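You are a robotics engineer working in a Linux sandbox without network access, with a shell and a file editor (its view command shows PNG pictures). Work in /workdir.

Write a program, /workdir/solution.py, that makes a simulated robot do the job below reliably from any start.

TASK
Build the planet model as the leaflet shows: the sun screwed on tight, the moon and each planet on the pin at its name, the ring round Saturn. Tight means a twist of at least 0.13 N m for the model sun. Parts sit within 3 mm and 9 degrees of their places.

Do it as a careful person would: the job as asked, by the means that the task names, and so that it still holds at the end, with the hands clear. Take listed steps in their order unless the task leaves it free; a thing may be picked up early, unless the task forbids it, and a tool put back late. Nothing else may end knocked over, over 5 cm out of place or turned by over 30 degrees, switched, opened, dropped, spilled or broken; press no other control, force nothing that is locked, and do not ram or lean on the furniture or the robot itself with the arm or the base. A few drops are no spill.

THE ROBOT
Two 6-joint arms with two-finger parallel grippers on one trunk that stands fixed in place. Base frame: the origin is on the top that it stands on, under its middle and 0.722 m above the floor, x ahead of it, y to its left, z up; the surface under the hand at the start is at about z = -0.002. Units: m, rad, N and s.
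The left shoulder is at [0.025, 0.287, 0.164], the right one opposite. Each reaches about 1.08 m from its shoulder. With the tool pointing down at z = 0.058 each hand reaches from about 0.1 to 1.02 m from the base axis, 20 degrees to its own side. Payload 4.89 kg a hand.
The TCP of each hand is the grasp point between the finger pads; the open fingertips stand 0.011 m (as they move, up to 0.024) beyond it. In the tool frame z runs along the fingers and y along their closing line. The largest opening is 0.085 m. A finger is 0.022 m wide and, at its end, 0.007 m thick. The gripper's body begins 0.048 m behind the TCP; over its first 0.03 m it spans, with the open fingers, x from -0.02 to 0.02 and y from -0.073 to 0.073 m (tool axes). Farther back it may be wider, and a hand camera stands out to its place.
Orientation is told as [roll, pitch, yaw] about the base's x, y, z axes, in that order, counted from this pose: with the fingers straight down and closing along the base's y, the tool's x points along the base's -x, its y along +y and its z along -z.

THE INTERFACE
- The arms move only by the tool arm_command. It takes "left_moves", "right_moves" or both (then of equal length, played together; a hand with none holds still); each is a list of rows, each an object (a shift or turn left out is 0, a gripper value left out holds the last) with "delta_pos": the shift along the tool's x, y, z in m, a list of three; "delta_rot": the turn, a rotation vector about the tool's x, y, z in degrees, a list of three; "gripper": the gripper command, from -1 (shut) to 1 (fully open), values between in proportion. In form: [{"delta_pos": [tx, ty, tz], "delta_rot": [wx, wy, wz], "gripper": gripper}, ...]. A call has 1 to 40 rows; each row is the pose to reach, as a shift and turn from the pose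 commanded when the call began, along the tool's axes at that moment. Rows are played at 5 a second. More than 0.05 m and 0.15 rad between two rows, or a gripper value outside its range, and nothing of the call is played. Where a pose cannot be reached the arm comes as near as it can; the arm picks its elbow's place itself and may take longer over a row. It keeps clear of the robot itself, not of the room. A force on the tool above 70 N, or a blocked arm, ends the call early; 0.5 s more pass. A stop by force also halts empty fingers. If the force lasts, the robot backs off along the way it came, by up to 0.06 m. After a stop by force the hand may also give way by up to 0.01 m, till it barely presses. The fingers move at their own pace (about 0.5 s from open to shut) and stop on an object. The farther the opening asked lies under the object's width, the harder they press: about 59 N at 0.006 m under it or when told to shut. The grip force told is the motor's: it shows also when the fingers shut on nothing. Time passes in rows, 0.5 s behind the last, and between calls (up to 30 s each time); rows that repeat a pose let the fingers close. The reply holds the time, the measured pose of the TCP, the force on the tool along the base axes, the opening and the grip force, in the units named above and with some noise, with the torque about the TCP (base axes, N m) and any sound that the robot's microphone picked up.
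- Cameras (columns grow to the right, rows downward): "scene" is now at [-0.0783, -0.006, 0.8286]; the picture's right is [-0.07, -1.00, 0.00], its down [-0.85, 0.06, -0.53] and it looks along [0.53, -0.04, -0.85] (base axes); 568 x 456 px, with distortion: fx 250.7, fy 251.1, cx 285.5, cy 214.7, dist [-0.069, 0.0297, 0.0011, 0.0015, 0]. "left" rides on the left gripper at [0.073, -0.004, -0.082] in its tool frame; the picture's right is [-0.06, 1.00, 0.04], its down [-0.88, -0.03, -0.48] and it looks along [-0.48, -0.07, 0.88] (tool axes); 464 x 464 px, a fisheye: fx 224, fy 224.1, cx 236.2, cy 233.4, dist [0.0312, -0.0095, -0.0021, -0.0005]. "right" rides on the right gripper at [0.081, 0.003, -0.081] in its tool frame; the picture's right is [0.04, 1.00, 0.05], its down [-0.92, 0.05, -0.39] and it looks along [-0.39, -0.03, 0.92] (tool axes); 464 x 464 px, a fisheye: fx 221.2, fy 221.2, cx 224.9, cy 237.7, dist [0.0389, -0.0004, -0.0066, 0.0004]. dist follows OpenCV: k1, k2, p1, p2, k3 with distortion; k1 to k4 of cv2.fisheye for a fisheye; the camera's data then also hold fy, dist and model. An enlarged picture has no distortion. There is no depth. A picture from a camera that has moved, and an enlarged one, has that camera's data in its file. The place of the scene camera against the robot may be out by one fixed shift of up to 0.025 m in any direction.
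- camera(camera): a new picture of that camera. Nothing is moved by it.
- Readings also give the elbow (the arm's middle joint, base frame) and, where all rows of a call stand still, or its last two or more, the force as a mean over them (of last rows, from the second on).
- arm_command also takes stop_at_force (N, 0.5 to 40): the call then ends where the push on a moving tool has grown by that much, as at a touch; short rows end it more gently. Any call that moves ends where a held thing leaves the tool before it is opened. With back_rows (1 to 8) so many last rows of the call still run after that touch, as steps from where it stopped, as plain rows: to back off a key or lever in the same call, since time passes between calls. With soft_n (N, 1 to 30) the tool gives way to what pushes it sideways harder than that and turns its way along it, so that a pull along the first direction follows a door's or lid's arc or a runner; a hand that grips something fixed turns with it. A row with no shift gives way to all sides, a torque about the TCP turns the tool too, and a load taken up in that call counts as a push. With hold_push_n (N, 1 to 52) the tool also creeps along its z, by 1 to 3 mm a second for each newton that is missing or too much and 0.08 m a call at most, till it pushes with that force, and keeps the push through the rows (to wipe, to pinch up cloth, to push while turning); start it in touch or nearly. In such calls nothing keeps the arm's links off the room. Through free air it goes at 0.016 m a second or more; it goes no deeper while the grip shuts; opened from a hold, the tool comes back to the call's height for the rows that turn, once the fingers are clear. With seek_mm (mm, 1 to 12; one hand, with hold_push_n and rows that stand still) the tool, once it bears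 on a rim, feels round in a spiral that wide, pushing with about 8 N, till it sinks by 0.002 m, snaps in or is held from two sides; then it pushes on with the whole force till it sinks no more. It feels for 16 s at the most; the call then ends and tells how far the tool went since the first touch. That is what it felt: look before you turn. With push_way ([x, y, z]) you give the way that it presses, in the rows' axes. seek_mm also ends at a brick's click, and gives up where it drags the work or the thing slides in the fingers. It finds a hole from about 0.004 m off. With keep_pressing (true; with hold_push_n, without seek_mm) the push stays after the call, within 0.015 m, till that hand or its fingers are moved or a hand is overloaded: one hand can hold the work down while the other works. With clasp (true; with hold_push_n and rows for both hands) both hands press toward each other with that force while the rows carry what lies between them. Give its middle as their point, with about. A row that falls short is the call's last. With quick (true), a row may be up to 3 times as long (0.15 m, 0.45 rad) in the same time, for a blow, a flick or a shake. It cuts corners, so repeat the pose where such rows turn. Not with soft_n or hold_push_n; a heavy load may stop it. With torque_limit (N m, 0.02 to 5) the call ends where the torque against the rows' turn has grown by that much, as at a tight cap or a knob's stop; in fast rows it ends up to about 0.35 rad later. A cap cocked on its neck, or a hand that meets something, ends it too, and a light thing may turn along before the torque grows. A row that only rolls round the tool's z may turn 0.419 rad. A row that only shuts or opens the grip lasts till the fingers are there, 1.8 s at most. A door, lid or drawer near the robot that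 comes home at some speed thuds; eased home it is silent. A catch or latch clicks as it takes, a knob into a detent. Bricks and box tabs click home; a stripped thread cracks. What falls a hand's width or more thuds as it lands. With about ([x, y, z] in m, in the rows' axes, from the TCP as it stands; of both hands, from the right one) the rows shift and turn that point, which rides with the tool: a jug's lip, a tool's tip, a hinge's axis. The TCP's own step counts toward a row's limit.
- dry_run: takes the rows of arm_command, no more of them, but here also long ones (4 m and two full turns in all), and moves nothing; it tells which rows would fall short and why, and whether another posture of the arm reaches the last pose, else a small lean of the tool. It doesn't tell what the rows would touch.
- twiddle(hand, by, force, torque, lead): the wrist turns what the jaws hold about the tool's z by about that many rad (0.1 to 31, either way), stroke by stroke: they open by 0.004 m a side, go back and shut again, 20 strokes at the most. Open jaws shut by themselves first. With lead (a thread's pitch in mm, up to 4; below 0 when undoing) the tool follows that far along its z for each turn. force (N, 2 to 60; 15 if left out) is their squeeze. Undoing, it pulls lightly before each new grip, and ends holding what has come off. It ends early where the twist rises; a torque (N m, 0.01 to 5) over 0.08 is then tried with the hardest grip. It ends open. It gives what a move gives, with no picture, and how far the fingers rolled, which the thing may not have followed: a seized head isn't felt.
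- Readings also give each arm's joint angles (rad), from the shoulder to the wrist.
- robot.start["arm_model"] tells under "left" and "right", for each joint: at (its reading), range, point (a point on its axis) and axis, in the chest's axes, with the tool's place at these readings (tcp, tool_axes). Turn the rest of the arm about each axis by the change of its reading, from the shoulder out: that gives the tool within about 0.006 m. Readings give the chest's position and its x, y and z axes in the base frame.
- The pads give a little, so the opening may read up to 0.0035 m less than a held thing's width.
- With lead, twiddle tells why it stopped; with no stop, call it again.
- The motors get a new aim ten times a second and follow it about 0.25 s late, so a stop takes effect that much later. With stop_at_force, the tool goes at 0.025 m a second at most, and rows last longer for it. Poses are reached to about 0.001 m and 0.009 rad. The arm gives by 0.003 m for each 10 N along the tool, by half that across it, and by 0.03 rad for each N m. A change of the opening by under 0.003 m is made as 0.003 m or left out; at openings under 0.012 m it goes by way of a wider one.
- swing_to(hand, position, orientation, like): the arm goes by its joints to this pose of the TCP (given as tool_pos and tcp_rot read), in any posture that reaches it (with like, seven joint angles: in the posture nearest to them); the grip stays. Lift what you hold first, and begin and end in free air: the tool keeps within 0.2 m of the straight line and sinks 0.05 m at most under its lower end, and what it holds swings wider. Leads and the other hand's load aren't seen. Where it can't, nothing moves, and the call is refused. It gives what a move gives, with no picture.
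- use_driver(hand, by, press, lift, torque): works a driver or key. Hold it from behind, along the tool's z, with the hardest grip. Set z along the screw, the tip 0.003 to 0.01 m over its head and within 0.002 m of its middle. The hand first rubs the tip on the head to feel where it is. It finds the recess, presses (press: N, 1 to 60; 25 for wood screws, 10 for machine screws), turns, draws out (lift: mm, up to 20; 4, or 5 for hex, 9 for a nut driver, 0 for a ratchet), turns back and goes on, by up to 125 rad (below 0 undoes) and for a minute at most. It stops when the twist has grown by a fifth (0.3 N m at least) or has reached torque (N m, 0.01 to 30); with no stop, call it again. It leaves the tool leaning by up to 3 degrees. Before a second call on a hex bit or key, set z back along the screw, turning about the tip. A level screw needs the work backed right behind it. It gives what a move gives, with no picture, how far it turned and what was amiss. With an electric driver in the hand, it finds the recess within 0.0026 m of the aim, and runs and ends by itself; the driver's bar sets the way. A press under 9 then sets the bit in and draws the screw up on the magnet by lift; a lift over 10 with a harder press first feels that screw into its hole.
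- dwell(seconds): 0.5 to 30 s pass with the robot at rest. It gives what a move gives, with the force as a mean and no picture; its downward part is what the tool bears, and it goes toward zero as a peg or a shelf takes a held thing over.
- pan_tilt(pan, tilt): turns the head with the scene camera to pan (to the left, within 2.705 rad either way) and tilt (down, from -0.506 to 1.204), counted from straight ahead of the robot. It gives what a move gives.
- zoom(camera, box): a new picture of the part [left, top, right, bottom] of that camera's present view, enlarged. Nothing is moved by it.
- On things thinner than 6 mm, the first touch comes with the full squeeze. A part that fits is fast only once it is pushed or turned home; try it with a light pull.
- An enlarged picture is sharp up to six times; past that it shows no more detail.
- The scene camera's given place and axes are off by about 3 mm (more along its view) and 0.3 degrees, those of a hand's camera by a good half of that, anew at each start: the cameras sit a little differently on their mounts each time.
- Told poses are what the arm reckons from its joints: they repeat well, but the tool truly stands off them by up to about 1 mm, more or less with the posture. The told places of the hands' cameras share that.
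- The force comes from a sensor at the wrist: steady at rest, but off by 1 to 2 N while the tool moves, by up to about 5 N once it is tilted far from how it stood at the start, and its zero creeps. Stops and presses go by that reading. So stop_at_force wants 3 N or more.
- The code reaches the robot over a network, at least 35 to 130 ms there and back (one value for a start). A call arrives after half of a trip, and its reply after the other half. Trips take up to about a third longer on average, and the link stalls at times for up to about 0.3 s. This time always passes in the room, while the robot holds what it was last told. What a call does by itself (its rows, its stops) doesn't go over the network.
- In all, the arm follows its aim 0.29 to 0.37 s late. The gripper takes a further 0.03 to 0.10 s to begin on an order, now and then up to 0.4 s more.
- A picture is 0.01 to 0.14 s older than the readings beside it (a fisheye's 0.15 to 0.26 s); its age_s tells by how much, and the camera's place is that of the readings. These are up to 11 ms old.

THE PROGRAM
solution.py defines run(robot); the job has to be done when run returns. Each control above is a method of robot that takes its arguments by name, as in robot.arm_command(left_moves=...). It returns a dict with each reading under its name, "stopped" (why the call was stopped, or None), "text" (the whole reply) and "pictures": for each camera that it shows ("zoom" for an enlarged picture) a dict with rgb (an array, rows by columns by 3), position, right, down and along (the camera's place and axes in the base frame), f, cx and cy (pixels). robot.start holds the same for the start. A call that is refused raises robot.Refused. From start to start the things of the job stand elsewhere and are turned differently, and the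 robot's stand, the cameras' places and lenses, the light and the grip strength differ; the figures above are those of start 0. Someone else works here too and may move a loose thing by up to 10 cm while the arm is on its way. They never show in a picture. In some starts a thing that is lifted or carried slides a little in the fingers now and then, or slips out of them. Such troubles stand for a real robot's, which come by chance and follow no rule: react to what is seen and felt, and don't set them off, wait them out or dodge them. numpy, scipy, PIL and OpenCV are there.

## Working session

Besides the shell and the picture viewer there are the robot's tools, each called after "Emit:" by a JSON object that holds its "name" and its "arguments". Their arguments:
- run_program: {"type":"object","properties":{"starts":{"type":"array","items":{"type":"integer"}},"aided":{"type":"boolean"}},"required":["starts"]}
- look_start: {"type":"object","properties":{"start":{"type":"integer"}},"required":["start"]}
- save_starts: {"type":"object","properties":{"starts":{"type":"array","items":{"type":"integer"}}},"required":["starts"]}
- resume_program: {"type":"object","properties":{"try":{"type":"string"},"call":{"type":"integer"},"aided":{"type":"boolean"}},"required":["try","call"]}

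Start 0 reads:
time: 0.0
left_tool_pos: [0.5387, 0.1539, 0.2646]
left_tcp_rot: [0.0, 0.002, -0.002]
left_contact_force: [0.0, 0.0, 0.0]
left_ft_torque: [0.0, 0.0, 0.0]
left_gripper_width: 0.0852
left_gripper_force: 0.0
left_joint angles: [0.26, 0.112, 0.0, 1.663, 1.775, 1.569, 0.258]
left_elbow: [0.104, 0.4011, 0.5861]
right_tool_pos: [0.4173, -0.2267, 0.2533]
right_tcp_rot: [0.002, -0.002, 0.0]
right_contact_force: [0.0, 0.0, 0.0]
right_ft_torque: [0.0, 0.0, 0.0]
right_gripper_width: 0.0852
right_gripper_force: 0.1
right_joint angles: [0.159, -0.239, 0.0, 2.019, 1.782, 1.569, 0.159]
right_elbow: [-0.0399, -0.4289, 0.5771]
chest position: [-0.0001, -0.0002, 0.1639]
chest axes: [[1.0, 0.0001, 0.0], [-0.0001, 1.0, 0.0], [0.0, 0.0, 1.0]]
head pan, tilt: [-0.073, 1.014]
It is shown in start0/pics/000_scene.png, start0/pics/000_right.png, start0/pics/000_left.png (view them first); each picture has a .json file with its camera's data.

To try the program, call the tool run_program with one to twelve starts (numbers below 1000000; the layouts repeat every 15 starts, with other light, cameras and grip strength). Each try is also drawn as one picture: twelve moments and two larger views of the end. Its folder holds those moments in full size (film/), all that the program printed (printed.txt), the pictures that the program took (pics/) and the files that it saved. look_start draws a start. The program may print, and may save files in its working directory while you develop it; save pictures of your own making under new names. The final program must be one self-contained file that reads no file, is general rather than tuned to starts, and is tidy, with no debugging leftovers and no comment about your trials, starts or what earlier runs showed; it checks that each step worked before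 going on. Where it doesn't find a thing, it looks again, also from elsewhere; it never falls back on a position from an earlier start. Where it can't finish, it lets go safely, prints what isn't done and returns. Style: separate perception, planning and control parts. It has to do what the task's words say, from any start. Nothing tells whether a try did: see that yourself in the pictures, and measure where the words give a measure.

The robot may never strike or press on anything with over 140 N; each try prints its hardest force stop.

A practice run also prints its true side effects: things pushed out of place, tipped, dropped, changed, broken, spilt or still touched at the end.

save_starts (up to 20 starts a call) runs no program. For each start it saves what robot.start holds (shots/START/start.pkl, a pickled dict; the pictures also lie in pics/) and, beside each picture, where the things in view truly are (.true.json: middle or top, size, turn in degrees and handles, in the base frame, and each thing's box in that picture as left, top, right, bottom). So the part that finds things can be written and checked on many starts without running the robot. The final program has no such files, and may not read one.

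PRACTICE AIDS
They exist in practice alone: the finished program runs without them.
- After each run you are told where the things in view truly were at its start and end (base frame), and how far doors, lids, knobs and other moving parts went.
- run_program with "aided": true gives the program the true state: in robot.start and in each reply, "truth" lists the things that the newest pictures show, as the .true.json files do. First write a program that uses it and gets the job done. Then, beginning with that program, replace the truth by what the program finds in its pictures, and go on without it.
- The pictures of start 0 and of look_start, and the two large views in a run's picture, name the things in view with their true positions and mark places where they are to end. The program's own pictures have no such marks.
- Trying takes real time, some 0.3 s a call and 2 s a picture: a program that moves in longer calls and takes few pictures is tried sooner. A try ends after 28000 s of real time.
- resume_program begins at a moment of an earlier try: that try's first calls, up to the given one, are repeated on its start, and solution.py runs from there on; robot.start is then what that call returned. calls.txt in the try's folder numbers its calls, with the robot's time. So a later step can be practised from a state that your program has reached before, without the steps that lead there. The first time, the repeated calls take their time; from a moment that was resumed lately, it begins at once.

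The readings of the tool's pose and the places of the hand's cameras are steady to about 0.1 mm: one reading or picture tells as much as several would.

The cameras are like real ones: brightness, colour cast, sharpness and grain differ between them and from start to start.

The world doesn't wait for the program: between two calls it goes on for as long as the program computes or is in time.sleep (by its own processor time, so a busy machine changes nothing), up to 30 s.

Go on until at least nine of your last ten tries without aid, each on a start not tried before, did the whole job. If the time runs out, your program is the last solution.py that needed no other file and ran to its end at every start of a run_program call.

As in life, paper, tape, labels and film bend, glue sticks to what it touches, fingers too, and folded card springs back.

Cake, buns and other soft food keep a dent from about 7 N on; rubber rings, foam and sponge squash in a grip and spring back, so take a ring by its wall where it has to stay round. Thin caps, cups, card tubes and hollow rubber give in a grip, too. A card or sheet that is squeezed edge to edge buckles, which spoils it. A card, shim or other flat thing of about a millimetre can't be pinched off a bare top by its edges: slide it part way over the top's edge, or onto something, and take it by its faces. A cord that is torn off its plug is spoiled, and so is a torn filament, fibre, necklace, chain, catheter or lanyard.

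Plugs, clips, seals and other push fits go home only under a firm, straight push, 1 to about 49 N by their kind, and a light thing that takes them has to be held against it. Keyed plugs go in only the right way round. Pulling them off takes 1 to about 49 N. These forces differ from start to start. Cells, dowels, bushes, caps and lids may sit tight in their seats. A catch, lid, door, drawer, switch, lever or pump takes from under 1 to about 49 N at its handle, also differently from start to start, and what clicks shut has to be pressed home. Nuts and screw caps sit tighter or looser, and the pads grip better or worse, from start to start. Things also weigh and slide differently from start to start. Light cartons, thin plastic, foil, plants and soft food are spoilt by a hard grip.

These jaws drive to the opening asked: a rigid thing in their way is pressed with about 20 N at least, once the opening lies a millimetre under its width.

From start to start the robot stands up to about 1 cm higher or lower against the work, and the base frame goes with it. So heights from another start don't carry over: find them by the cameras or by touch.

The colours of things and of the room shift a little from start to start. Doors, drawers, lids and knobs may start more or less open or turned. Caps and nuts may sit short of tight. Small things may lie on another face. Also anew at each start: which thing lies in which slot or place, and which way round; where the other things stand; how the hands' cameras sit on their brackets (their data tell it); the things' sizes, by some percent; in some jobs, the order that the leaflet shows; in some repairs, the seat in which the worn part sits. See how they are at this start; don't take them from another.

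```bash
cd /workdir; ls -laR . | head -50; cat start0/pics/*.json; nproc; free -g; python3 -c "import cv2, scipy, numpy; print(cv2.__version__, scipy.__version__, numpy.__version__)"; pip list 2>/dev/null
```

```text
.:
total 16
drwxr-xr-x  4 agent agent 4096 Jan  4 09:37 .
drwxr-xr-x 22 root  root  4096 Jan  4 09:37 ..
drwxr-xr-x  2 agent agent 4096 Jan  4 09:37 pics
drwxr-xr-x  3 agent agent 4096 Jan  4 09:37 start0

./pics:
total 8
drwxr-xr-x 2 agent agent 4096 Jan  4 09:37 .
drwxr-xr-x 4 agent agent 4096 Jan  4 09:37 ..

./start0:
total 12
drwxr-xr-x 3 agent agent 4096 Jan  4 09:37 .
drwxr-xr-x 4 agent agent 4096 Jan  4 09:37 ..
drwxr-xr-x 2 agent agent 4096 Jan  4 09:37 pics

./start0/pics:
total 1084
drwxr-xr-x 2 agent agent   4096 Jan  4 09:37 .
drwxr-xr-x 3 agent agent   4096 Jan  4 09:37 ..
-rw-r--r-- 1 agent agent    275 Jan  1  1970 000_left.json
-rw-r--r-- 1 agent agent 346574 Jan  1  1970 000_left.png
-rw-r--r-- 1 agent agent    276 Jan  1  1970 000_right.json
-rw-r--r-- 1 agent agent 326720 Jan  1  1970 000_right.png
-rw-r--r-- 1 agent agent    275 Jan  1  1970 000_scene.json
-rw-r--r-- 1 agent agent 411343 Jan  1  1970 000_scene.png
{"position": [0.4666, 0.1494, 0.3465], "right": [0.0628, 0.9971, -0.0422], "down": [0.8766, -0.035, 0.48], "along": [0.4771, -0.0671, -0.8763], "f": 224.0, "cx": 236.2, "cy": 233.4, "fy": 224.1, "dist": [0.0312, -0.0095, -0.0021, -0.0005], "model": "fisheye", "age_s": 0.249}{"position": [0.3347, -0.2232, 0.3338], "right": [-0.039, 0.9982, -0.0465], "down": [0.9193, 0.0541, 0.3898], "along": [0.3916, -0.0274, -0.9197], "f": 221.2, "cx": 224.9, "cy": 237.7, "fy": 221.2, "dist": [0.0389, -0.0004, -0.0066, 0.0004], "model": "fisheye", "age_s": 0.19}{"position": [-0.0783, -0.006, 0.8286], "right": [-0.073, -0.9973, 0.0], "down": [-0.8471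, 0.062, -0.5278], "along": [0.5264, -0.0385, -0.8494], "f": 250.7, "cx": 285.5, "cy": 214.7, "fy": 251.1, "dist": [-0.069, 0.0297, 0.0011, 0.0015, 0], "model": "radial", "age_s": 0.051}2
               total        used        free      shared  buff/cache   available
Mem:               3           0           3           0           0           3
Swap:              0           0           0
4.12.0 1.16.1 2.3.5
```

View /workdir/start0/pics/000_scene.png

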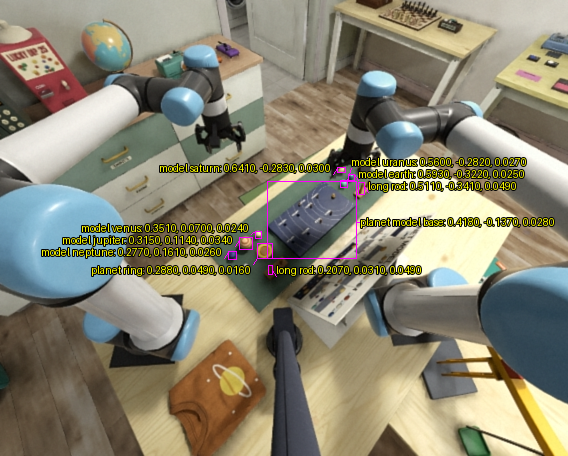

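View /workdir/start0/pics/000_right.png

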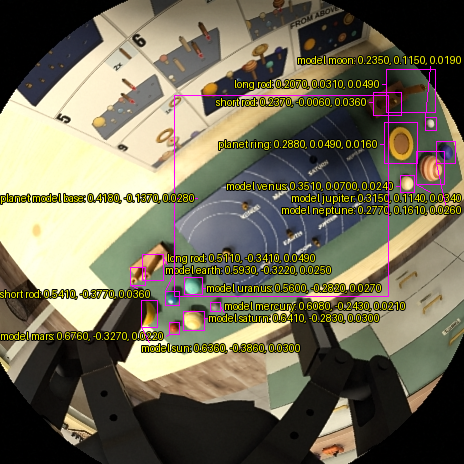

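View /workdir/start0/pics/000_left.png

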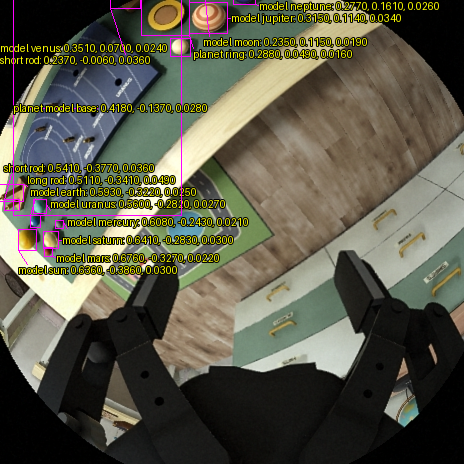

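Emit:
{"name": "save_starts", "arguments": {"starts": [0,1,2,3,4,5,6,7,8,9,10,11,12,13,14,15,16,17,18,19]}}

```text
shots/0: start.pkl, pics/000_scene.true.json, pics/000_right.true.json, pics/000_left.true.json
shots/1: start.pkl, pics/000_scene.true.json, pics/000_right.true.json, pics/000_left.true.json
shots/2: start.pkl, pics/000_scene.true.json, pics/000_right.true.json, pics/000_left.true.json
shots/3: start.pkl, pics/000_scene.true.json, pics/000_right.true.json, pics/000_left.true.json
shots/4: start.pkl, pics/000_scene.true.json, pics/000_right.true.json, pics/000_left.true.json
shots/5: start.pkl, pics/000_scene.true.json, pics/000_right.true.json, pics/000_left.true.json
shots/6: start.pkl, pics/000_scene.true.json, pics/000_right.true.json, pics/000_left.true.json
shots/7: start.pkl, pics/000_scene.true.json, pics/000_right.true.json, pics/000_left.true.json
shots/8: start.pkl, pics/000_scene.true.json, pics/000_right.true.json, pics/000_left.true.json
shots/9: start.pkl, pics/000_scene.true.json, pics/000_right.true.json, pics/000_left.true.json
shots/10: start.pkl, pics/000_scene.true.json, pics/000_right.true.json, pics/000_left.true.json
shots/11: start.pkl, pics/000_scene.true.json, pics/000_right.true.json, pics/000_left.true.json
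shots/12: start.pkl, pics/000_scene.true.json, pics/000_right.true.json, pics/000_left.true.json
shots/13: start.pkl, pics/000_scene.true.json, pics/000_right.true.json, pics/000_left.true.json
shots/14: start.pkl, pics/000_scene.true.json, pics/000_right.true.json, pics/000_left.true.json
shots/15: start.pkl, pics/000_scene.true.json, pics/000_right.true.json, pics/000_left.true.json
shots/16: start.pkl, pics/000_scene.true.json, pics/000_right.true.json, pics/000_left.true.json
shots/17: start.pkl, pics/000_scene.true.json, pics/000_right.true.json, pics/000_left.true.json
shots/18: start.pkl, pics/000_scene.true.json, pics/000_right.true.json, pics/000_left.true.json
shots/19: start.pkl, pics/000_scene.true.json, pics/000_right.true.json, pics/000_left.true.json
```

Emit:
{"name": "look_start", "arguments": {"start": 1}}

```text
time: 0.0
left_tool_pos: [0.5373, 0.1621, 0.3367]
left_tcp_rot: [0.0, 0.0, 0.002]
left_contact_force: [0.0, 0.0, 0.0]
left_ft_torque: [0.0, 0.0, 0.0]
left_gripper_width: 0.085
left_gripper_force: 0.1
left_joint angles: [0.246, 0.08, 0.0, 1.513, 1.593, 1.571, 0.246]
left_elbow: [0.0911, 0.4049, 0.5879]
right_tool_pos: [0.4107, -0.2384, 0.3333]
right_tcp_rot: [0.002, -0.001, 0.0]
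right_contact_force: [0.0, 0.0, 0.0]
right_ft_torque: [0.0, 0.0, 0.0]
right_gripper_width: 0.085
right_gripper_force: 0.0
right_joint angles: [0.129, -0.29, 0.0, 1.85, 1.564, 1.569, 0.131]
right_elbow: [-0.0611, -0.4289, 0.5709]
chest position: [-0.0, -0.0, 0.1641]
chest axes: [[1.0, 0.0005, 0.0], [-0.0005, 1.0, 0.0], [0.0, 0.0, 1.0]]
head pan, tilt: [-0.016, 1.033]
pictures: runs/002_start1/pics/000_scene.png, runs/002_start1/pics/000_right.png, runs/002_start1/pics/000_left.png
```

```bash
cd /workdir; cat shots/0/pics/000_right.true.json; echo; ls shots/0/pics; python3 -c "
import pickle
d=pickle.load(open('shots/0/start.pkl','rb'))
for k,v in d.items():
    if k!='pictures': print(k,':',v)
for k,v in d['pictures'].items(): print(k,{a:(b if a!='rgb' else b.shape) for a,b in v.items()})
"
```

```text
{"time_s": 0.0, "things": [{"name": "model mercury", "centre": [0.608, -0.243, 0.021], "size": [0.017, 0.017, 0.016], "yaw": 45.0, "tilt": 0, "foot_top_z": [0.013, 0.029], "box": [210, 302, 220, 311]}, {"name": "model venus", "centre": [0.351, 0.07, 0.024], "size": [0.023, 0.023, 0.022], "yaw": -82.0, "tilt": 0, "foot_top_z": [0.013, 0.035], "box": [400, 175, 414, 192]}, {"name": "model earth", "centre": [0.593, -0.322, 0.025], "size": [0.025, 0.025, 0.024], "yaw": 155.0, "tilt": 0, "foot_top_z": [0.013, 0.037], "box": [165, 291, 179, 305]}, {"name": "model moon", "centre": [0.235, 0.115, 0.019], "size": [0.015, 0.015, 0.013], "yaw": 24.0, "tilt": 0, "foot_top_z": [0.013, 0.026], "box": [425, 117, 436, 130]}, {"name": "model mars", "centre": [0.676, -0.327, 0.022], "size": [0.021, 0.021, 0.019], "yaw": -71.0, "tilt": 0, "foot_top_z": [0.013, 0.032], "box": [169, 322, 179, 334]}, {"name": "long rod", "centre": [0.511, -0.341, 0.049], "size": [0.011, 0.011, 0.079], "yaw":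 27.0, "tilt": 0, "foot_top_z": [0.009, 0.088], "box": [142, 254, 163, 280]}, {"name": "model jupiter", "centre": [0.315, 0.114, 0.034], "size": [0.044, 0.044, 0.042], "yaw": 70.0, "tilt": 0, "foot_top_z": [0.013, 0.055], "box": [416, 151, 444, 184]}, {"name": "long rod", "centre": [0.207, 0.031, 0.049], "size": [0.011, 0.011, 0.079], "yaw": -94.0, "tilt": 0, "foot_top_z": [0.009, 0.088], "box": [386, 69, 435, 112]}, {"name": "model saturn", "centre": [0.641, -0.283, 0.03], "size": [0.041, 0.041, 0.034], "yaw": 129.0, "tilt": 0, "foot_top_z": [0.013, 0.047], "box": [183, 311, 204, 330]}, {"name": "planet ring", "centre": [0.288, 0.049, 0.016], "size": [0.055, 0.053, 0.004], "yaw": -65.0, "tilt": 0, "foot_top_z": [0.014, 0.018], "box": [384, 122, 417, 163]}, {"name": "short rod", "centre": [0.541, -0.377, 0.036], "size": [0.011, 0.011, 0.054], "yaw": 153.0, "tilt": 0, "foot_top_z": [0.009, 0.063], "box": [130, 267, 145, 285]}, {"name": "model uranus", "centre": [0.56, -0.282, 0.027], "size": [0.029, 0.029, 0.028], "yaw": -149.0, "tilt": 0, "foot_top_z": [0.013, 0.04], "box": [184, 277, 202, 294]}, {"name": "short rod", "centre": [0.237, -0.006, 0.036], "size": [0.011, 0.011, 0.054], "yaw": 173.0, "tilt": 0, "foot_top_z": [0.009, 0.063], "box": [373, 92, 401, 115]}, {"name": "model neptune", "centre": [0.277, 0.161, 0.026], "size": [0.028, 0.028, 0.027], "yaw": -135.0, "tilt": 0, "foot_top_z": [0.013, 0.039], "box": [436, 141, 455, 163]}, {"name": "model sun", "centre": [0.636, -0.386, 0.03], "size": [0.051, 0.051, 0.048], "yaw": -135.0, "tilt": 0, "foot_top_z": [0.006, 0.054], "box": [141, 300, 157, 327]}, {"name": "planet model base", "centre": [0.418, -0.137, 0.028], "size": [0.311, 0.17, 0.044], "yaw": 129.0, "tilt": 0, "foot_top_z": [0.006, 0.05], "box": [174, 95, 388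, 296]}]}
000_left.json
000_left.png
000_left.true.json
000_right.json
000_right.png
000_right.true.json
000_scene.json
000_scene.png
000_scene.true.json
stopped : None
text : time: 0.0
left_tool_pos: [0.5387, 0.1539, 0.2646]
left_tcp_rot: [0.0, 0.002, -0.002]
left_contact_force: [0.0, 0.0, 0.0]
left_ft_torque: [0.0, 0.0, 0.0]
left_gripper_width: 0.0852
left_gripper_force: 0.0
left_joint angles: [0.26, 0.112, 0.0, 1.663, 1.775, 1.569, 0.258]
left_elbow: [0.104, 0.4011, 0.5861]
right_tool_pos: [0.4173, -0.2267, 0.2533]
right_tcp_rot: [0.002, -0.002, 0.0]
right_contact_force: [0.0, 0.0, 0.0]
right_ft_torque: [0.0, 0.0, 0.0]
right_gripper_width: 0.0852
right_gripper_force: 0.1
right_joint angles: [0.159, -0.239, 0.0, 2.019, 1.782, 1.569, 0.159]
right_elbow: [-0.0399, -0.4289, 0.5771]
chest position: [-0.0001, -0.0002, 0.1639]
chest axes: [[1.0, 0.0001, 0.0], [-0.0001, 1.0, 0.0], [0.0, 0.0, 1.0]]
head pan, tilt: [-0.073, 1.014]
time : 0.0
left_tool_pos : [0.5387, 0.1539, 0.2646]
left_tcp_rot : [0.0, 0.002, -0.002]
left_contact_force : [0.0, 0.0, 0.0]
left_ft_torque : [0.0, 0.0, 0.0]
left_gripper_width : 0.0852
left_gripper_force : 0.0
left_joint angles : [0.26, 0.112, 0.0, 1.663, 1.775, 1.569, 0.258]
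left_elbow : [0.104, 0.4011, 0.5861]
right_tool_pos : [0.4173, -0.2267, 0.2533]
right_tcp_rot : [0.002, -0.002, 0.0]
right_contact_force : [0.0, 0.0, 0.0]
right_ft_torque : [0.0, 0.0, 0.0]
right_gripper_width : 0.0852
right_gripper_force : 0.1
right_joint angles : [0.159, -0.239, 0.0, 2.019, 1.782, 1.569, 0.159]
right_elbow : [-0.0399, -0.4289, 0.5771]
chest position : [-0.0001, -0.0002, 0.1639]
chest axes : [[1.0, 0.0001, 0.0], [-0.0001, 1.0, 0.0], [0.0, 0.0, 1.0]]
head pan, tilt : [-0.073, 1.014]
arm_model : {'left': {'at': [0.2597, 0.11153, 0.0, 1.66347, 1.77413, 1.56992, 0.25813], 'range': [[-2.96706, 2.96706], [-1.65806, 1.95477], [0.0, 0.0], [0.03491, 2.86234], [-1.15192, 4.76475], [-2.96706, 2.96706], [-3.05433, 3.05433]], 'point': [[0.06, 0.42, 0.0], [0.0246, 0.2866, 0.0], [0.0246, 0.2866, 0.0], [0.1039, 0.4011, 0.4224], [0.4749, 0.3025, 0.3429], [0.4423, 0.1798, 0.3429], [0.5388, 0.154, 0.2429]], 'axis': [[0.0, 0.0, -1.0], [0.2568, 0.9665, 0.0], [0.0, 0.0, 0.0], [0.2568, 0.9665, 0.0], [-0.2568, -0.9665, 0.0], [0.9665, -0.2568, -0.0008], [0.001, 0.0007, 1.0]], 'slides': [False, False, False, False, False, False, False], 'tcp': [0.5387, 0.1539, 0.1008], 'tool_axes': [[-1.0, 0.0017, 0.001], [0.0017, 1.0, -0.0007], [-0.001, -0.0007, -1.0]]}, 'right': {'at': [0.1583, -0.23911, 0.0, 2.01935, 1.78181, 1.5687, 0.15882], 'range': [[-2.96706, 2.96706], [-1.65806, 1.95477], [0.0, 0.0], [0.03491, 2.86234], [-1.15192, 4.76475], [-2.96706, 2.96706], [-3.05433, 3.05433]], 'point': [[0.06, -0.42, 0.0], [0.0382, -0.2837, 0.0], [0.0382, -0.2837, 0.0], [-0.0405, -0.429, 0.4129], [0.3381, -0.3685, 0.3315], [0.3181, -0.2431, 0.3315], [0.417, -0.2271, 0.2316]], 'axis': [[0.0, 0.0, 1.0], [-0.1577, 0.9875, 0.0], [0.0, 0.0, 0.0], [-0.1577, 0.9875, 0.0], [0.1577, -0.9875, 0.0], [-0.9875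, -0.1577, -0.0016], [0.0012, 0.0024, -1.0]], 'slides': [False, False, False, False, False, False, False], 'tcp': [0.4171, -0.2267, 0.0896], 'tool_axes': [[-1.0, 0.0005, -0.0012], [0.0005, 1.0, 0.0024], [0.0012, 0.0024, -1.0]]}}
scene {'position': array([-0.0783, -0.006 ,  0.8286]), 'right': array([-0.073 , -0.9973,  0.    ]), 'down': array([-0.8471,  0.062 , -0.5278]), 'along': array([ 0.5264, -0.0385, -0.8494]), 'f': 250.7, 'cx': 285.5, 'cy': 214.7, 'fy': 251.1, 'dist': array([-0.069 ,  0.0297,  0.0011,  0.0015,  0.    ]), 'model': 'radial', 'age_s': 0.051, 'rgb': (456, 568, 3)}
right {'position': array([ 0.3347, -0.2232,  0.3338]), 'right': array([-0.039 ,  0.9982, -0.0465]), 'down': array([0.9193, 0.0541, 0.3898]), 'along': array([ 0.3916, -0.0274, -0.9197]), 'f': 221.2, 'cx': 224.9, 'cy': 237.7, 'fy': 221.2, 'dist': array([ 0.0389, -0.0004, -0.0066,  0.0004]), 'model': 'fisheye', 'age_s': 0.19, 'rgb': (464, 464, 3)}
left {'position': array([0.4666, 0.1494, 0.3465]), 'right': array([ 0.0628,  0.9971, -0.0422]), 'down': array([ 0.8766, -0.035 ,  0.48  ]), 'along': array([ 0.4771, -0.0671, -0.8763]), 'f': 224.0, 'cx': 236.2, 'cy': 233.4, 'fy': 224.1, 'dist': array([ 0.0312, -0.0095, -0.0021, -0.0005]), 'model': 'fisheye', 'age_s': 0.249, 'rgb': (464, 464, 3)}
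```

View /workdir/runs/002_start1/pics/000_scene.png

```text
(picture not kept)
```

View /workdir/runs/002_start1/pics/000_right.png

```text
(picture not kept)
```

```bash
cd /workdir; cat > tl.py <<'E'
import json,pickle,numpy as np
def truth(s):
    out=[]
    for c in ('scene','right','left'):
        for t in json.load(open(f'shots/{s}/pics/000_{c}.true.json'))['things']:
            if not any(o['name']==t['name'] and o['centre']==t['centre'] for o in out): out.append(t)
    return out
E
python3 -c "
from tl import *
for s in range(20):
    T=truth(s)
    d=pickle.load(open(f'shots/{s}/start.pkl','rb'))
    print('start',s,d['left_tool_pos'],d['right_tool_pos'],d['head pan, tilt'])
    b=[t for t in T if 'base' in t['name']]
    for t in sorted(T,key=lambda t:t['name']):
        l=''
        if b:
            a=np.radians(b[0]['yaw']);R=np.array([[np.cos(a),np.sin(a)],[-np.sin(a),np.cos(a)]])
            l=(R@(np.array(t['centre'][:2])-b[0]['centre'][:2])).round(3)
        if s<5 or t['name'] in('planet model base','leaflet','model sun','model jupiter'):print('  ',t['name'],t['centre'],t['size'],t['yaw'],t['tilt'],t['foot_top_z'],l,{k:v for k,v in t.items() if k not in ('name','centre','size','yaw','tilt','foot_top_z','box')})
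"
python3 -c "
from PIL import Image
import pickle
W=Image.new('RGB',(568*3,456*3))
for i in range(9):
    d=pickle.load(open(f'shots/{i}/start.pkl','rb'))
    W.paste(Image.fromarray(d['pictures']['scene']['rgb']),(568*(i%3),456*(i//3)))
W.save('pics/m_scene.png')
W=Image.new('RGB',(464*4,464*3))
for i in range(12):
    d=pickle.load(open(f'shots/{i}/start.pkl','rb'))
    W.paste(Image.fromarray(d['pictures']['right']['rgb']),(464*(i%4),464*(i//4)))
W.save('pics/m_right.png')
"
```

```text
start 0 [0.5387, 0.1539, 0.2646] [0.4173, -0.2267, 0.2533] [-0.073, 1.014]
   long rod [0.511, -0.341, 0.049] [0.011, 0.011, 0.079] 27.0 0 [0.009, 0.088] [-0.217  0.056] {}
   long rod [0.207, 0.031, 0.049] [0.011, 0.011, 0.079] -94.0 0 [0.009, 0.088] [0.263 0.058] {}
   model earth [0.593, -0.322, 0.025] [0.025, 0.025, 0.024] 155.0 0 [0.013, 0.037] [-0.254 -0.02 ] {}
   model jupiter [0.315, 0.114, 0.034] [0.044, 0.044, 0.042] 70.0 0 [0.013, 0.055] [ 0.26  -0.078] {}
   model mars [0.676, -0.327, 0.022] [0.021, 0.021, 0.019] -71.0 0 [0.013, 0.032] [-0.31  -0.081] {}
   model mercury [0.608, -0.243, 0.021] [0.017, 0.017, 0.016] 45.0 0 [0.013, 0.029] [-0.202 -0.081] {}
   model moon [0.235, 0.115, 0.019] [0.015, 0.015, 0.013] 24.0 0 [0.013, 0.026] [ 0.311 -0.016] {}
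   model neptune [0.277, 0.161, 0.026] [0.028, 0.028, 0.027] -135.0 0 [0.013, 0.039] [ 0.32  -0.078] {}
   model saturn [0.641, -0.283, 0.03] [0.041, 0.041, 0.034] 129.0 0 [0.013, 0.047] [-0.254 -0.081] {}
   model sun [0.636, -0.386, 0.03] [0.051, 0.051, 0.048] -135.0 0 [0.006, 0.054] [-0.331 -0.013] {}
   model uranus [0.56, -0.282, 0.027] [0.029, 0.029, 0.028] -149.0 0 [0.013, 0.04] [-0.202 -0.019] {}
   model venus [0.351, 0.07, 0.024] [0.023, 0.023, 0.022] -82.0 0 [0.013, 0.035] [ 0.203 -0.078] {}
   planet model base [0.418, -0.137, 0.028] [0.311, 0.17, 0.044] 129.0 0 [0.006, 0.05] [0. 0.] {}
   planet ring [0.288, 0.049, 0.016] [0.055, 0.053, 0.004] -65.0 0 [0.014, 0.018] [ 0.226 -0.016] {}
   short rod [0.541, -0.377, 0.036] [0.011, 0.011, 0.054] 153.0 0 [0.009, 0.063] [-0.264  0.055] {}
   short rod [0.237, -0.006, 0.036] [0.011, 0.011, 0.054] 173.0 0 [0.009, 0.063] [0.216 0.058] {}
start 1 [0.5373, 0.1621, 0.3367] [0.4107, -0.2384, 0.3333] [-0.016, 1.033]
   leaflet [0.29, -0.386, 0.123] [0.42, 0.193, 0.265] 133.0 0 [-0.01, 0.256]  {}
   long rod [0.206, 0.034, 0.043] [0.012, 0.011, 0.082] 139.0 0 [0.002, 0.085]  {}
   long rod [0.239, -0.002, 0.043] [0.012, 0.011, 0.082] 108.0 0 [0.002, 0.085]  {}
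   model earth [0.354, 0.083, 0.018] [0.026, 0.026, 0.025] 11.0 0 [0.006, 0.031]  {}
   model jupiter [0.314, 0.126, 0.028] [0.046, 0.046, 0.044] 136.0 0 [0.006, 0.05]  {}
   model mars [0.716, -0.311, 0.016] [0.022, 0.022, 0.02] -155.0 0 [0.006, 0.026]  {}
   model mercury [0.23, 0.123, 0.014] [0.018, 0.018, 0.017] 36.0 0 [0.006, 0.023]  {}
   model moon [0.64, -0.228, 0.013] [0.016, 0.016, 0.013] 151.0 0 [0.006, 0.02]  {}
   model neptune [0.271, 0.173, 0.02] [0.029, 0.029, 0.028] 41.0 0 [0.006, 0.034]  {}
   model saturn [0.676, -0.268, 0.024] [0.043, 0.043, 0.035] -99.0 0 [0.006, 0.041]  {}
   model sun [0.661, -0.381, 0.024] [0.053, 0.053, 0.05] 56.0 0 [-0.001, 0.049]  {}
   model uranus [0.593, -0.271, 0.02] [0.03, 0.03, 0.029] -33.0 0 [0.006, 0.035]  {}
   model venus [0.629, -0.311, 0.017] [0.024, 0.024, 0.023] 70.0 0 [0.006, 0.029]  {}
   planet ring [0.291, 0.057, 0.009] [0.057, 0.056, 0.004] -61.0 0 [0.007, 0.011]  {}
   short rod [0.545, -0.335, 0.03] [0.012, 0.011, 0.056] 112.0 0 [0.002, 0.058]  {}
   short rod [0.578, -0.371, 0.03] [0.012, 0.011, 0.056] -91.0 0 [0.002, 0.058]  {}
start 2 [0.6404, 0.0945, 0.28] [0.341, -0.1866, 0.3148] [-0.141, 0.958]
   leaflet [0.271, -0.337, 0.128] [0.42, 0.193, 0.265] 137.0 0 [-0.005, 0.261]  {}
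   long rod [0.584, -0.364, 0.049] [0.012, 0.012, 0.083] -36.0 0 [0.007, 0.09]  {}
   long rod [0.301, -0.01, 0.049] [0.012, 0.012, 0.083] -88.0 0 [0.007, 0.09]  {}
   model earth [0.422, 0.067, 0.024] [0.026, 0.026, 0.025] -95.0 0 [0.011, 0.036]  {}
   model jupiter [0.385, 0.114, 0.033] [0.046, 0.046, 0.044] 96.0 0 [0.011, 0.055]  {}
   model mars [0.757, -0.352, 0.021] [0.022, 0.022, 0.02] 60.0 0 [0.011, 0.031]  {}
   model mercury [0.301, 0.116, 0.019] [0.018, 0.018, 0.017] -8.0 0 [0.011, 0.028]  {}
   model moon [0.686, -0.264, 0.018] [0.016, 0.016, 0.014] 165.0 0 [0.011, 0.025]  {}
   model neptune [0.345, 0.164, 0.025] [0.029, 0.029, 0.028] -91.0 0 [0.011, 0.039]  {}
   model saturn [0.72, -0.306, 0.029] [0.043, 0.043, 0.035] 129.0 0 [0.011, 0.046]  {}
   model sun [0.664, -0.427, 0.029] [0.053, 0.053, 0.05] 74.0 0 [0.004, 0.054]  {}
   model uranus [0.636, -0.304, 0.026] [0.03, 0.03, 0.029] 44.0 0 [0.011, 0.04]  {}
   model venus [0.67, -0.346, 0.023] [0.025, 0.025, 0.023] -161.0 0 [0.011, 0.034]  {}
   planet ring [0.358, 0.047, 0.014] [0.057, 0.056, 0.004] 136.0 0 [0.012, 0.016]  {}
   short rod [0.27, 0.028, 0.035] [0.012, 0.012, 0.056] 141.0 0 [0.007, 0.063]  {}
   short rod [0.615, -0.403, 0.035] [0.012, 0.012, 0.056] -167.0 0 [0.007, 0.063]  {}
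start 3 [0.655, 0.0847, 0.2479] [0.373, -0.293, 0.3372] [0.051, 1.091]
   leaflet [0.18, -0.216, 0.128] [0.42, 0.193, 0.265] 137.0 0 [-0.005, 0.26]  {}
   long rod [0.192, 0.053, 0.047] [0.012, 0.011, 0.081] -133.0 0 [0.006, 0.087]  {}
   long rod [0.229, 0.021, 0.047] [0.012, 0.011, 0.081] -131.0 0 [0.006, 0.087]  {}
   model earth [0.331, 0.117, 0.023] [0.026, 0.026, 0.024] -101.0 0 [0.01, 0.035]  {}
   model jupiter [0.683, -0.19, 0.032] [0.045, 0.045, 0.043] -129.0 0 [0.01, 0.053]  {}
   model mars [0.726, -0.227, 0.02] [0.021, 0.021, 0.019] -52.0 0 [0.01, 0.03]  {}
   model mercury [0.207, 0.142, 0.019] [0.018, 0.018, 0.016] -22.0 0 [0.01, 0.027]  {}
   model moon [0.643, -0.155, 0.017] [0.015, 0.015, 0.013] 5.0 0 [0.01, 0.024]  {}
   model neptune [0.602, -0.202, 0.024] [0.029, 0.029, 0.027] -119.0 0 [0.01, 0.038]  {}
   model saturn [0.288, 0.155, 0.028] [0.042, 0.042, 0.035] 60.0 0 [0.01, 0.045]  {}
   model sun [0.682, -0.316, 0.028] [0.052, 0.052, 0.049] -111.0 0 [0.004, 0.053]  {}
   model uranus [0.241, 0.196, 0.024] [0.03, 0.03, 0.028] -172.0 0 [0.01, 0.038]  {}
   model venus [0.642, -0.237, 0.022] [0.024, 0.024, 0.022] -49.0 0 [0.01, 0.033]  {}
   planet ring [0.273, 0.086, 0.013] [0.056, 0.054, 0.004] 135.0 0 [0.011, 0.015]  {}
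   short rod [0.562, -0.269, 0.034] [0.012, 0.011, 0.055] 163.0 0 [0.006, 0.061]  {}
   short rod [0.599, -0.301, 0.034] [0.012, 0.011, 0.055] -85.0 0 [0.006, 0.061]  {}
start 4 [0.5573, 0.272, 0.2454] [0.527, -0.1915, 0.3503] [-0.091, 1.061]
   leaflet [0.269, -0.292, 0.128] [0.42, 0.193, 0.265] 135.0 0 [-0.005, 0.261]  {}
   long rod [0.508, -0.26, 0.048] [0.012, 0.011, 0.081] -61.0 0 [0.007, 0.088]  {}
   long rod [0.544, -0.292, 0.048] [0.012, 0.011, 0.081] -132.0 0 [0.007, 0.088]  {}
   model earth [0.278, 0.129, 0.023] [0.026, 0.026, 0.024] -158.0 0 [0.011, 0.035]  {}
   model jupiter [0.234, 0.167, 0.032] [0.045, 0.045, 0.043] 139.0 0 [0.011, 0.054]  {}
   model mars [0.673, -0.219, 0.021] [0.021, 0.021, 0.02] 168.0 0 [0.011, 0.03]  {}
   model mercury [0.153, 0.155, 0.019] [0.018, 0.018, 0.016] 113.0 0 [0.011, 0.027]  {}
   model moon [0.589, -0.146, 0.018] [0.015, 0.015, 0.013] 32.0 0 [0.011, 0.024]  {}
   model neptune [0.548, -0.193, 0.025] [0.029, 0.029, 0.027] 178.0 0 [0.011, 0.038]  {}
   model saturn [0.629, -0.181, 0.028] [0.042, 0.042, 0.035] 139.0 0 [0.011, 0.046]  {}
   model sun [0.629, -0.318, 0.029] [0.052, 0.052, 0.049] -95.0 0 [0.004, 0.053]  {}
   model uranus [0.187, 0.209, 0.025] [0.03, 0.03, 0.028] 160.0 0 [0.011, 0.039]  {}
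   model venus [0.588, -0.228, 0.022] [0.024, 0.024, 0.023] -21.0 0 [0.011, 0.033]  {}
   planet ring [0.218, 0.097, 0.014] [0.056, 0.055, 0.004] 126.0 0 [0.012, 0.016]  {}
   short rod [0.138, 0.065, 0.035] [0.012, 0.011, 0.055] -149.0 0 [0.007, 0.062]  {}
   short rod [0.174, 0.034, 0.035] [0.012, 0.011, 0.055] 15.0 0 [0.007, 0.062]  {}
start 5 [0.5517, 0.1022, 0.3013] [0.2877, -0.2606, 0.2972] [-0.295, 1.002]
   leaflet [0.225, -0.318, 0.124] [0.42, 0.193, 0.265] 118.0 0 [-0.008, 0.257]  {}
   model jupiter [0.39, 0.077, 0.027] [0.044, 0.044, 0.041] 53.0 0 [0.007, 0.048]  {}
   model sun [0.642, -0.424, 0.024] [0.05, 0.05, 0.047] -13.0 0 [0.0, 0.048]  {}
start 6 [0.5198, 0.2111, 0.265] [0.3476, -0.1737, 0.2972] [-0.054, 1.021]
   leaflet [0.239, -0.267, 0.13] [0.42, 0.193, 0.265] 140.0 0 [-0.002, 0.263]  {}
   model jupiter [0.292, 0.119, 0.033] [0.044, 0.044, 0.041] 58.0 0 [0.012, 0.054]  {}
   model sun [0.685, -0.306, 0.03] [0.05, 0.05, 0.047] 122.0 0 [0.006, 0.053]  {}
start 7 [0.5497, 0.1144, 0.3401] [0.328, -0.2077, 0.3121] [-0.307, 0.986]
   leaflet [0.249, -0.343, 0.123] [0.42, 0.193, 0.265] 125.0 0 [-0.01, 0.256]  {}
   model jupiter [0.379, 0.096, 0.026] [0.044, 0.044, 0.042] -93.0 0 [0.005, 0.047]  {}
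   model sun [0.671, -0.436, 0.023] [0.05, 0.05, 0.048] -60.0 0 [-0.001, 0.047]  {}
start 8 [0.5481, 0.1202, 0.2868] [0.4269, -0.2073, 0.29] [-0.016, 0.88]
   leaflet [0.269, -0.338, 0.125] [0.42, 0.193, 0.265] 134.0 0 [-0.007, 0.258]  {}
   model jupiter [0.326, 0.149, 0.03] [0.045, 0.045, 0.043] 132.0 0 [0.008, 0.051]  {}
   model sun [0.639, -0.349, 0.026] [0.052, 0.052, 0.049] -168.0 0 [0.001, 0.051]  {}
start 9 [0.3265, 0.286, 0.1672] [0.3273, -0.2862, 0.1681] [-0.098, 1.021]
   leaflet [0.2, -0.256, 0.131] [0.42, 0.193, 0.265] 139.0 0 [-0.001, 0.264]  {}
   model jupiter [0.29, 0.155, 0.035] [0.045, 0.045, 0.042] 135.0 0 [0.014, 0.056]  {}
   model sun [0.646, -0.34, 0.032] [0.051, 0.051, 0.049] 27.0 0 [0.007, 0.056]  {}
start 10 [0.6103, 0.4632, 0.3561] [0.5563, -0.0735, 0.3297] [-0.054, 1.065]
   model jupiter [0.225, 0.188, 0.037] [0.046, 0.046, 0.043] 139.0 0 [0.015, 0.059] [ 0.268 -0.083] {}
   model sun [0.594, -0.297, 0.033] [0.052, 0.052, 0.05] 3.0 0 [0.008, 0.058] [-0.328  0.041] {}
   planet model base [0.373, -0.051, 0.031] [0.323, 0.176, 0.046] 139.0 0 [0.008, 0.054] [0. 0.] {}
start 11 [0.5478, 0.1214, 0.2482] [0.4626, -0.3179, 0.246] [-0.291, 0.942]
   leaflet [0.225, -0.286, 0.127] [0.42, 0.193, 0.265] 119.0 0 [-0.006, 0.259]  {}
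   model jupiter [0.675, -0.241, 0.03] [0.044, 0.044, 0.041] -86.0 0 [0.009, 0.05]  {}
   model sun [0.639, -0.349, 0.026] [0.05, 0.05, 0.047] -17.0 0 [0.002, 0.05]  {}
start 12 [0.5965, 0.1458, 0.2657] [0.4789, -0.2925, 0.27] [-0.243, 1.005]
   model jupiter [0.337, 0.106, 0.029] [0.045, 0.045, 0.043] 127.0 0 [0.007, 0.05] [ 0.266 -0.082] {}
   model sun [0.605, -0.434, 0.025] [0.052, 0.052, 0.049] -17.0 0 [0.001, 0.05] [-0.326  0.029] {}
   planet model base [0.432, -0.156, 0.023] [0.319, 0.174, 0.045] 127.0 0 [0.001, 0.046] [0. 0.] {}
start 13 [0.5334, 0.1752, 0.2438] [0.5092, -0.2357, 0.3358] [-0.089, 1.03]
   model jupiter [0.273, 0.19, 0.031] [0.047, 0.047, 0.044] -34.0 0 [0.009, 0.053]  {}
   model sun [0.672, -0.267, 0.027] [0.054, 0.054, 0.051] -142.0 0 [0.002, 0.053]  {}
start 14 [0.5442, 0.1371, 0.3178] [0.3392, -0.1899, 0.2199] [-0.019, 1.04]
   leaflet [0.23, -0.314, 0.123] [0.42, 0.193, 0.265] 124.0 0 [-0.01, 0.255]  {}
   model jupiter [0.314, 0.132, 0.027] [0.045, 0.045, 0.043] 132.0 0 [0.006, 0.048]  {}
   model sun [0.635, -0.351, 0.023] [0.052, 0.052, 0.049] 165.0 0 [-0.001, 0.048]  {}
start 15 [0.5551, 0.2321, 0.3398] [0.4157, -0.2287, 0.3017] [-0.147, 1.018]
   model jupiter [0.315, 0.114, 0.034] [0.044, 0.044, 0.042] 70.0 0 [0.013, 0.055] [ 0.26  -0.078] {}
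   model sun [0.636, -0.386, 0.03] [0.051, 0.051, 0.048] -135.0 0 [0.006, 0.054] [-0.331 -0.013] {}
   planet model base [0.418, -0.137, 0.028] [0.311, 0.17, 0.044] 129.0 0 [0.006, 0.05] [0. 0.] {}
start 16 [0.6626, 0.094, 0.2456] [0.3099, -0.2343, 0.3225] [-0.234, 1.014]
   leaflet [0.288, -0.386, 0.123] [0.42, 0.193, 0.265] 133.0 0 [-0.01, 0.256]  {}
   model jupiter [0.314, 0.126, 0.028] [0.046, 0.046, 0.044] 136.0 0 [0.006, 0.05]  {}
   model sun [0.661, -0.381, 0.024] [0.053, 0.053, 0.05] 56.0 0 [-0.001, 0.049]  {}
start 17 [0.6296, 0.0947, 0.3021] [0.41, -0.24, 0.2793] [-0.133, 0.967]
   leaflet [0.277, -0.336, 0.128] [0.42, 0.193, 0.265] 136.0 0 [-0.005, 0.261]  {}
   model jupiter [0.385, 0.114, 0.033] [0.046, 0.046, 0.044] 96.0 0 [0.011, 0.055]  {}
   model sun [0.664, -0.427, 0.029] [0.053, 0.053, 0.05] 74.0 0 [0.004, 0.054]  {}
start 18 [0.5562, 0.0704, 0.3077] [0.3891, -0.2718, 0.3507] [-0.014, 1.009]
   leaflet [0.18, -0.216, 0.128] [0.42, 0.193, 0.265] 137.0 0 [-0.005, 0.26]  {}
   model jupiter [0.683, -0.19, 0.032] [0.045, 0.045, 0.043] -129.0 0 [0.01, 0.053]  {}
   model sun [0.682, -0.316, 0.028] [0.052, 0.052, 0.049] -111.0 0 [0.004, 0.053]  {}
start 19 [0.6236, 0.3269, 0.2773] [0.5889, -0.2049, 0.3544] [-0.016, 1.058]
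   model jupiter [0.234, 0.167, 0.032] [0.045, 0.045, 0.043] 139.0 0 [0.011, 0.054] [ 0.265 -0.084] {}
   model sun [0.629, -0.318, 0.029] [0.052, 0.052, 0.049] -95.0 0 [0.004, 0.053] [-0.351  0.023] {}
   planet model base [0.379, -0.07, 0.027] [0.319, 0.174, 0.045] 139.0 0 [0.004, 0.05] [0. 0.] {}
```

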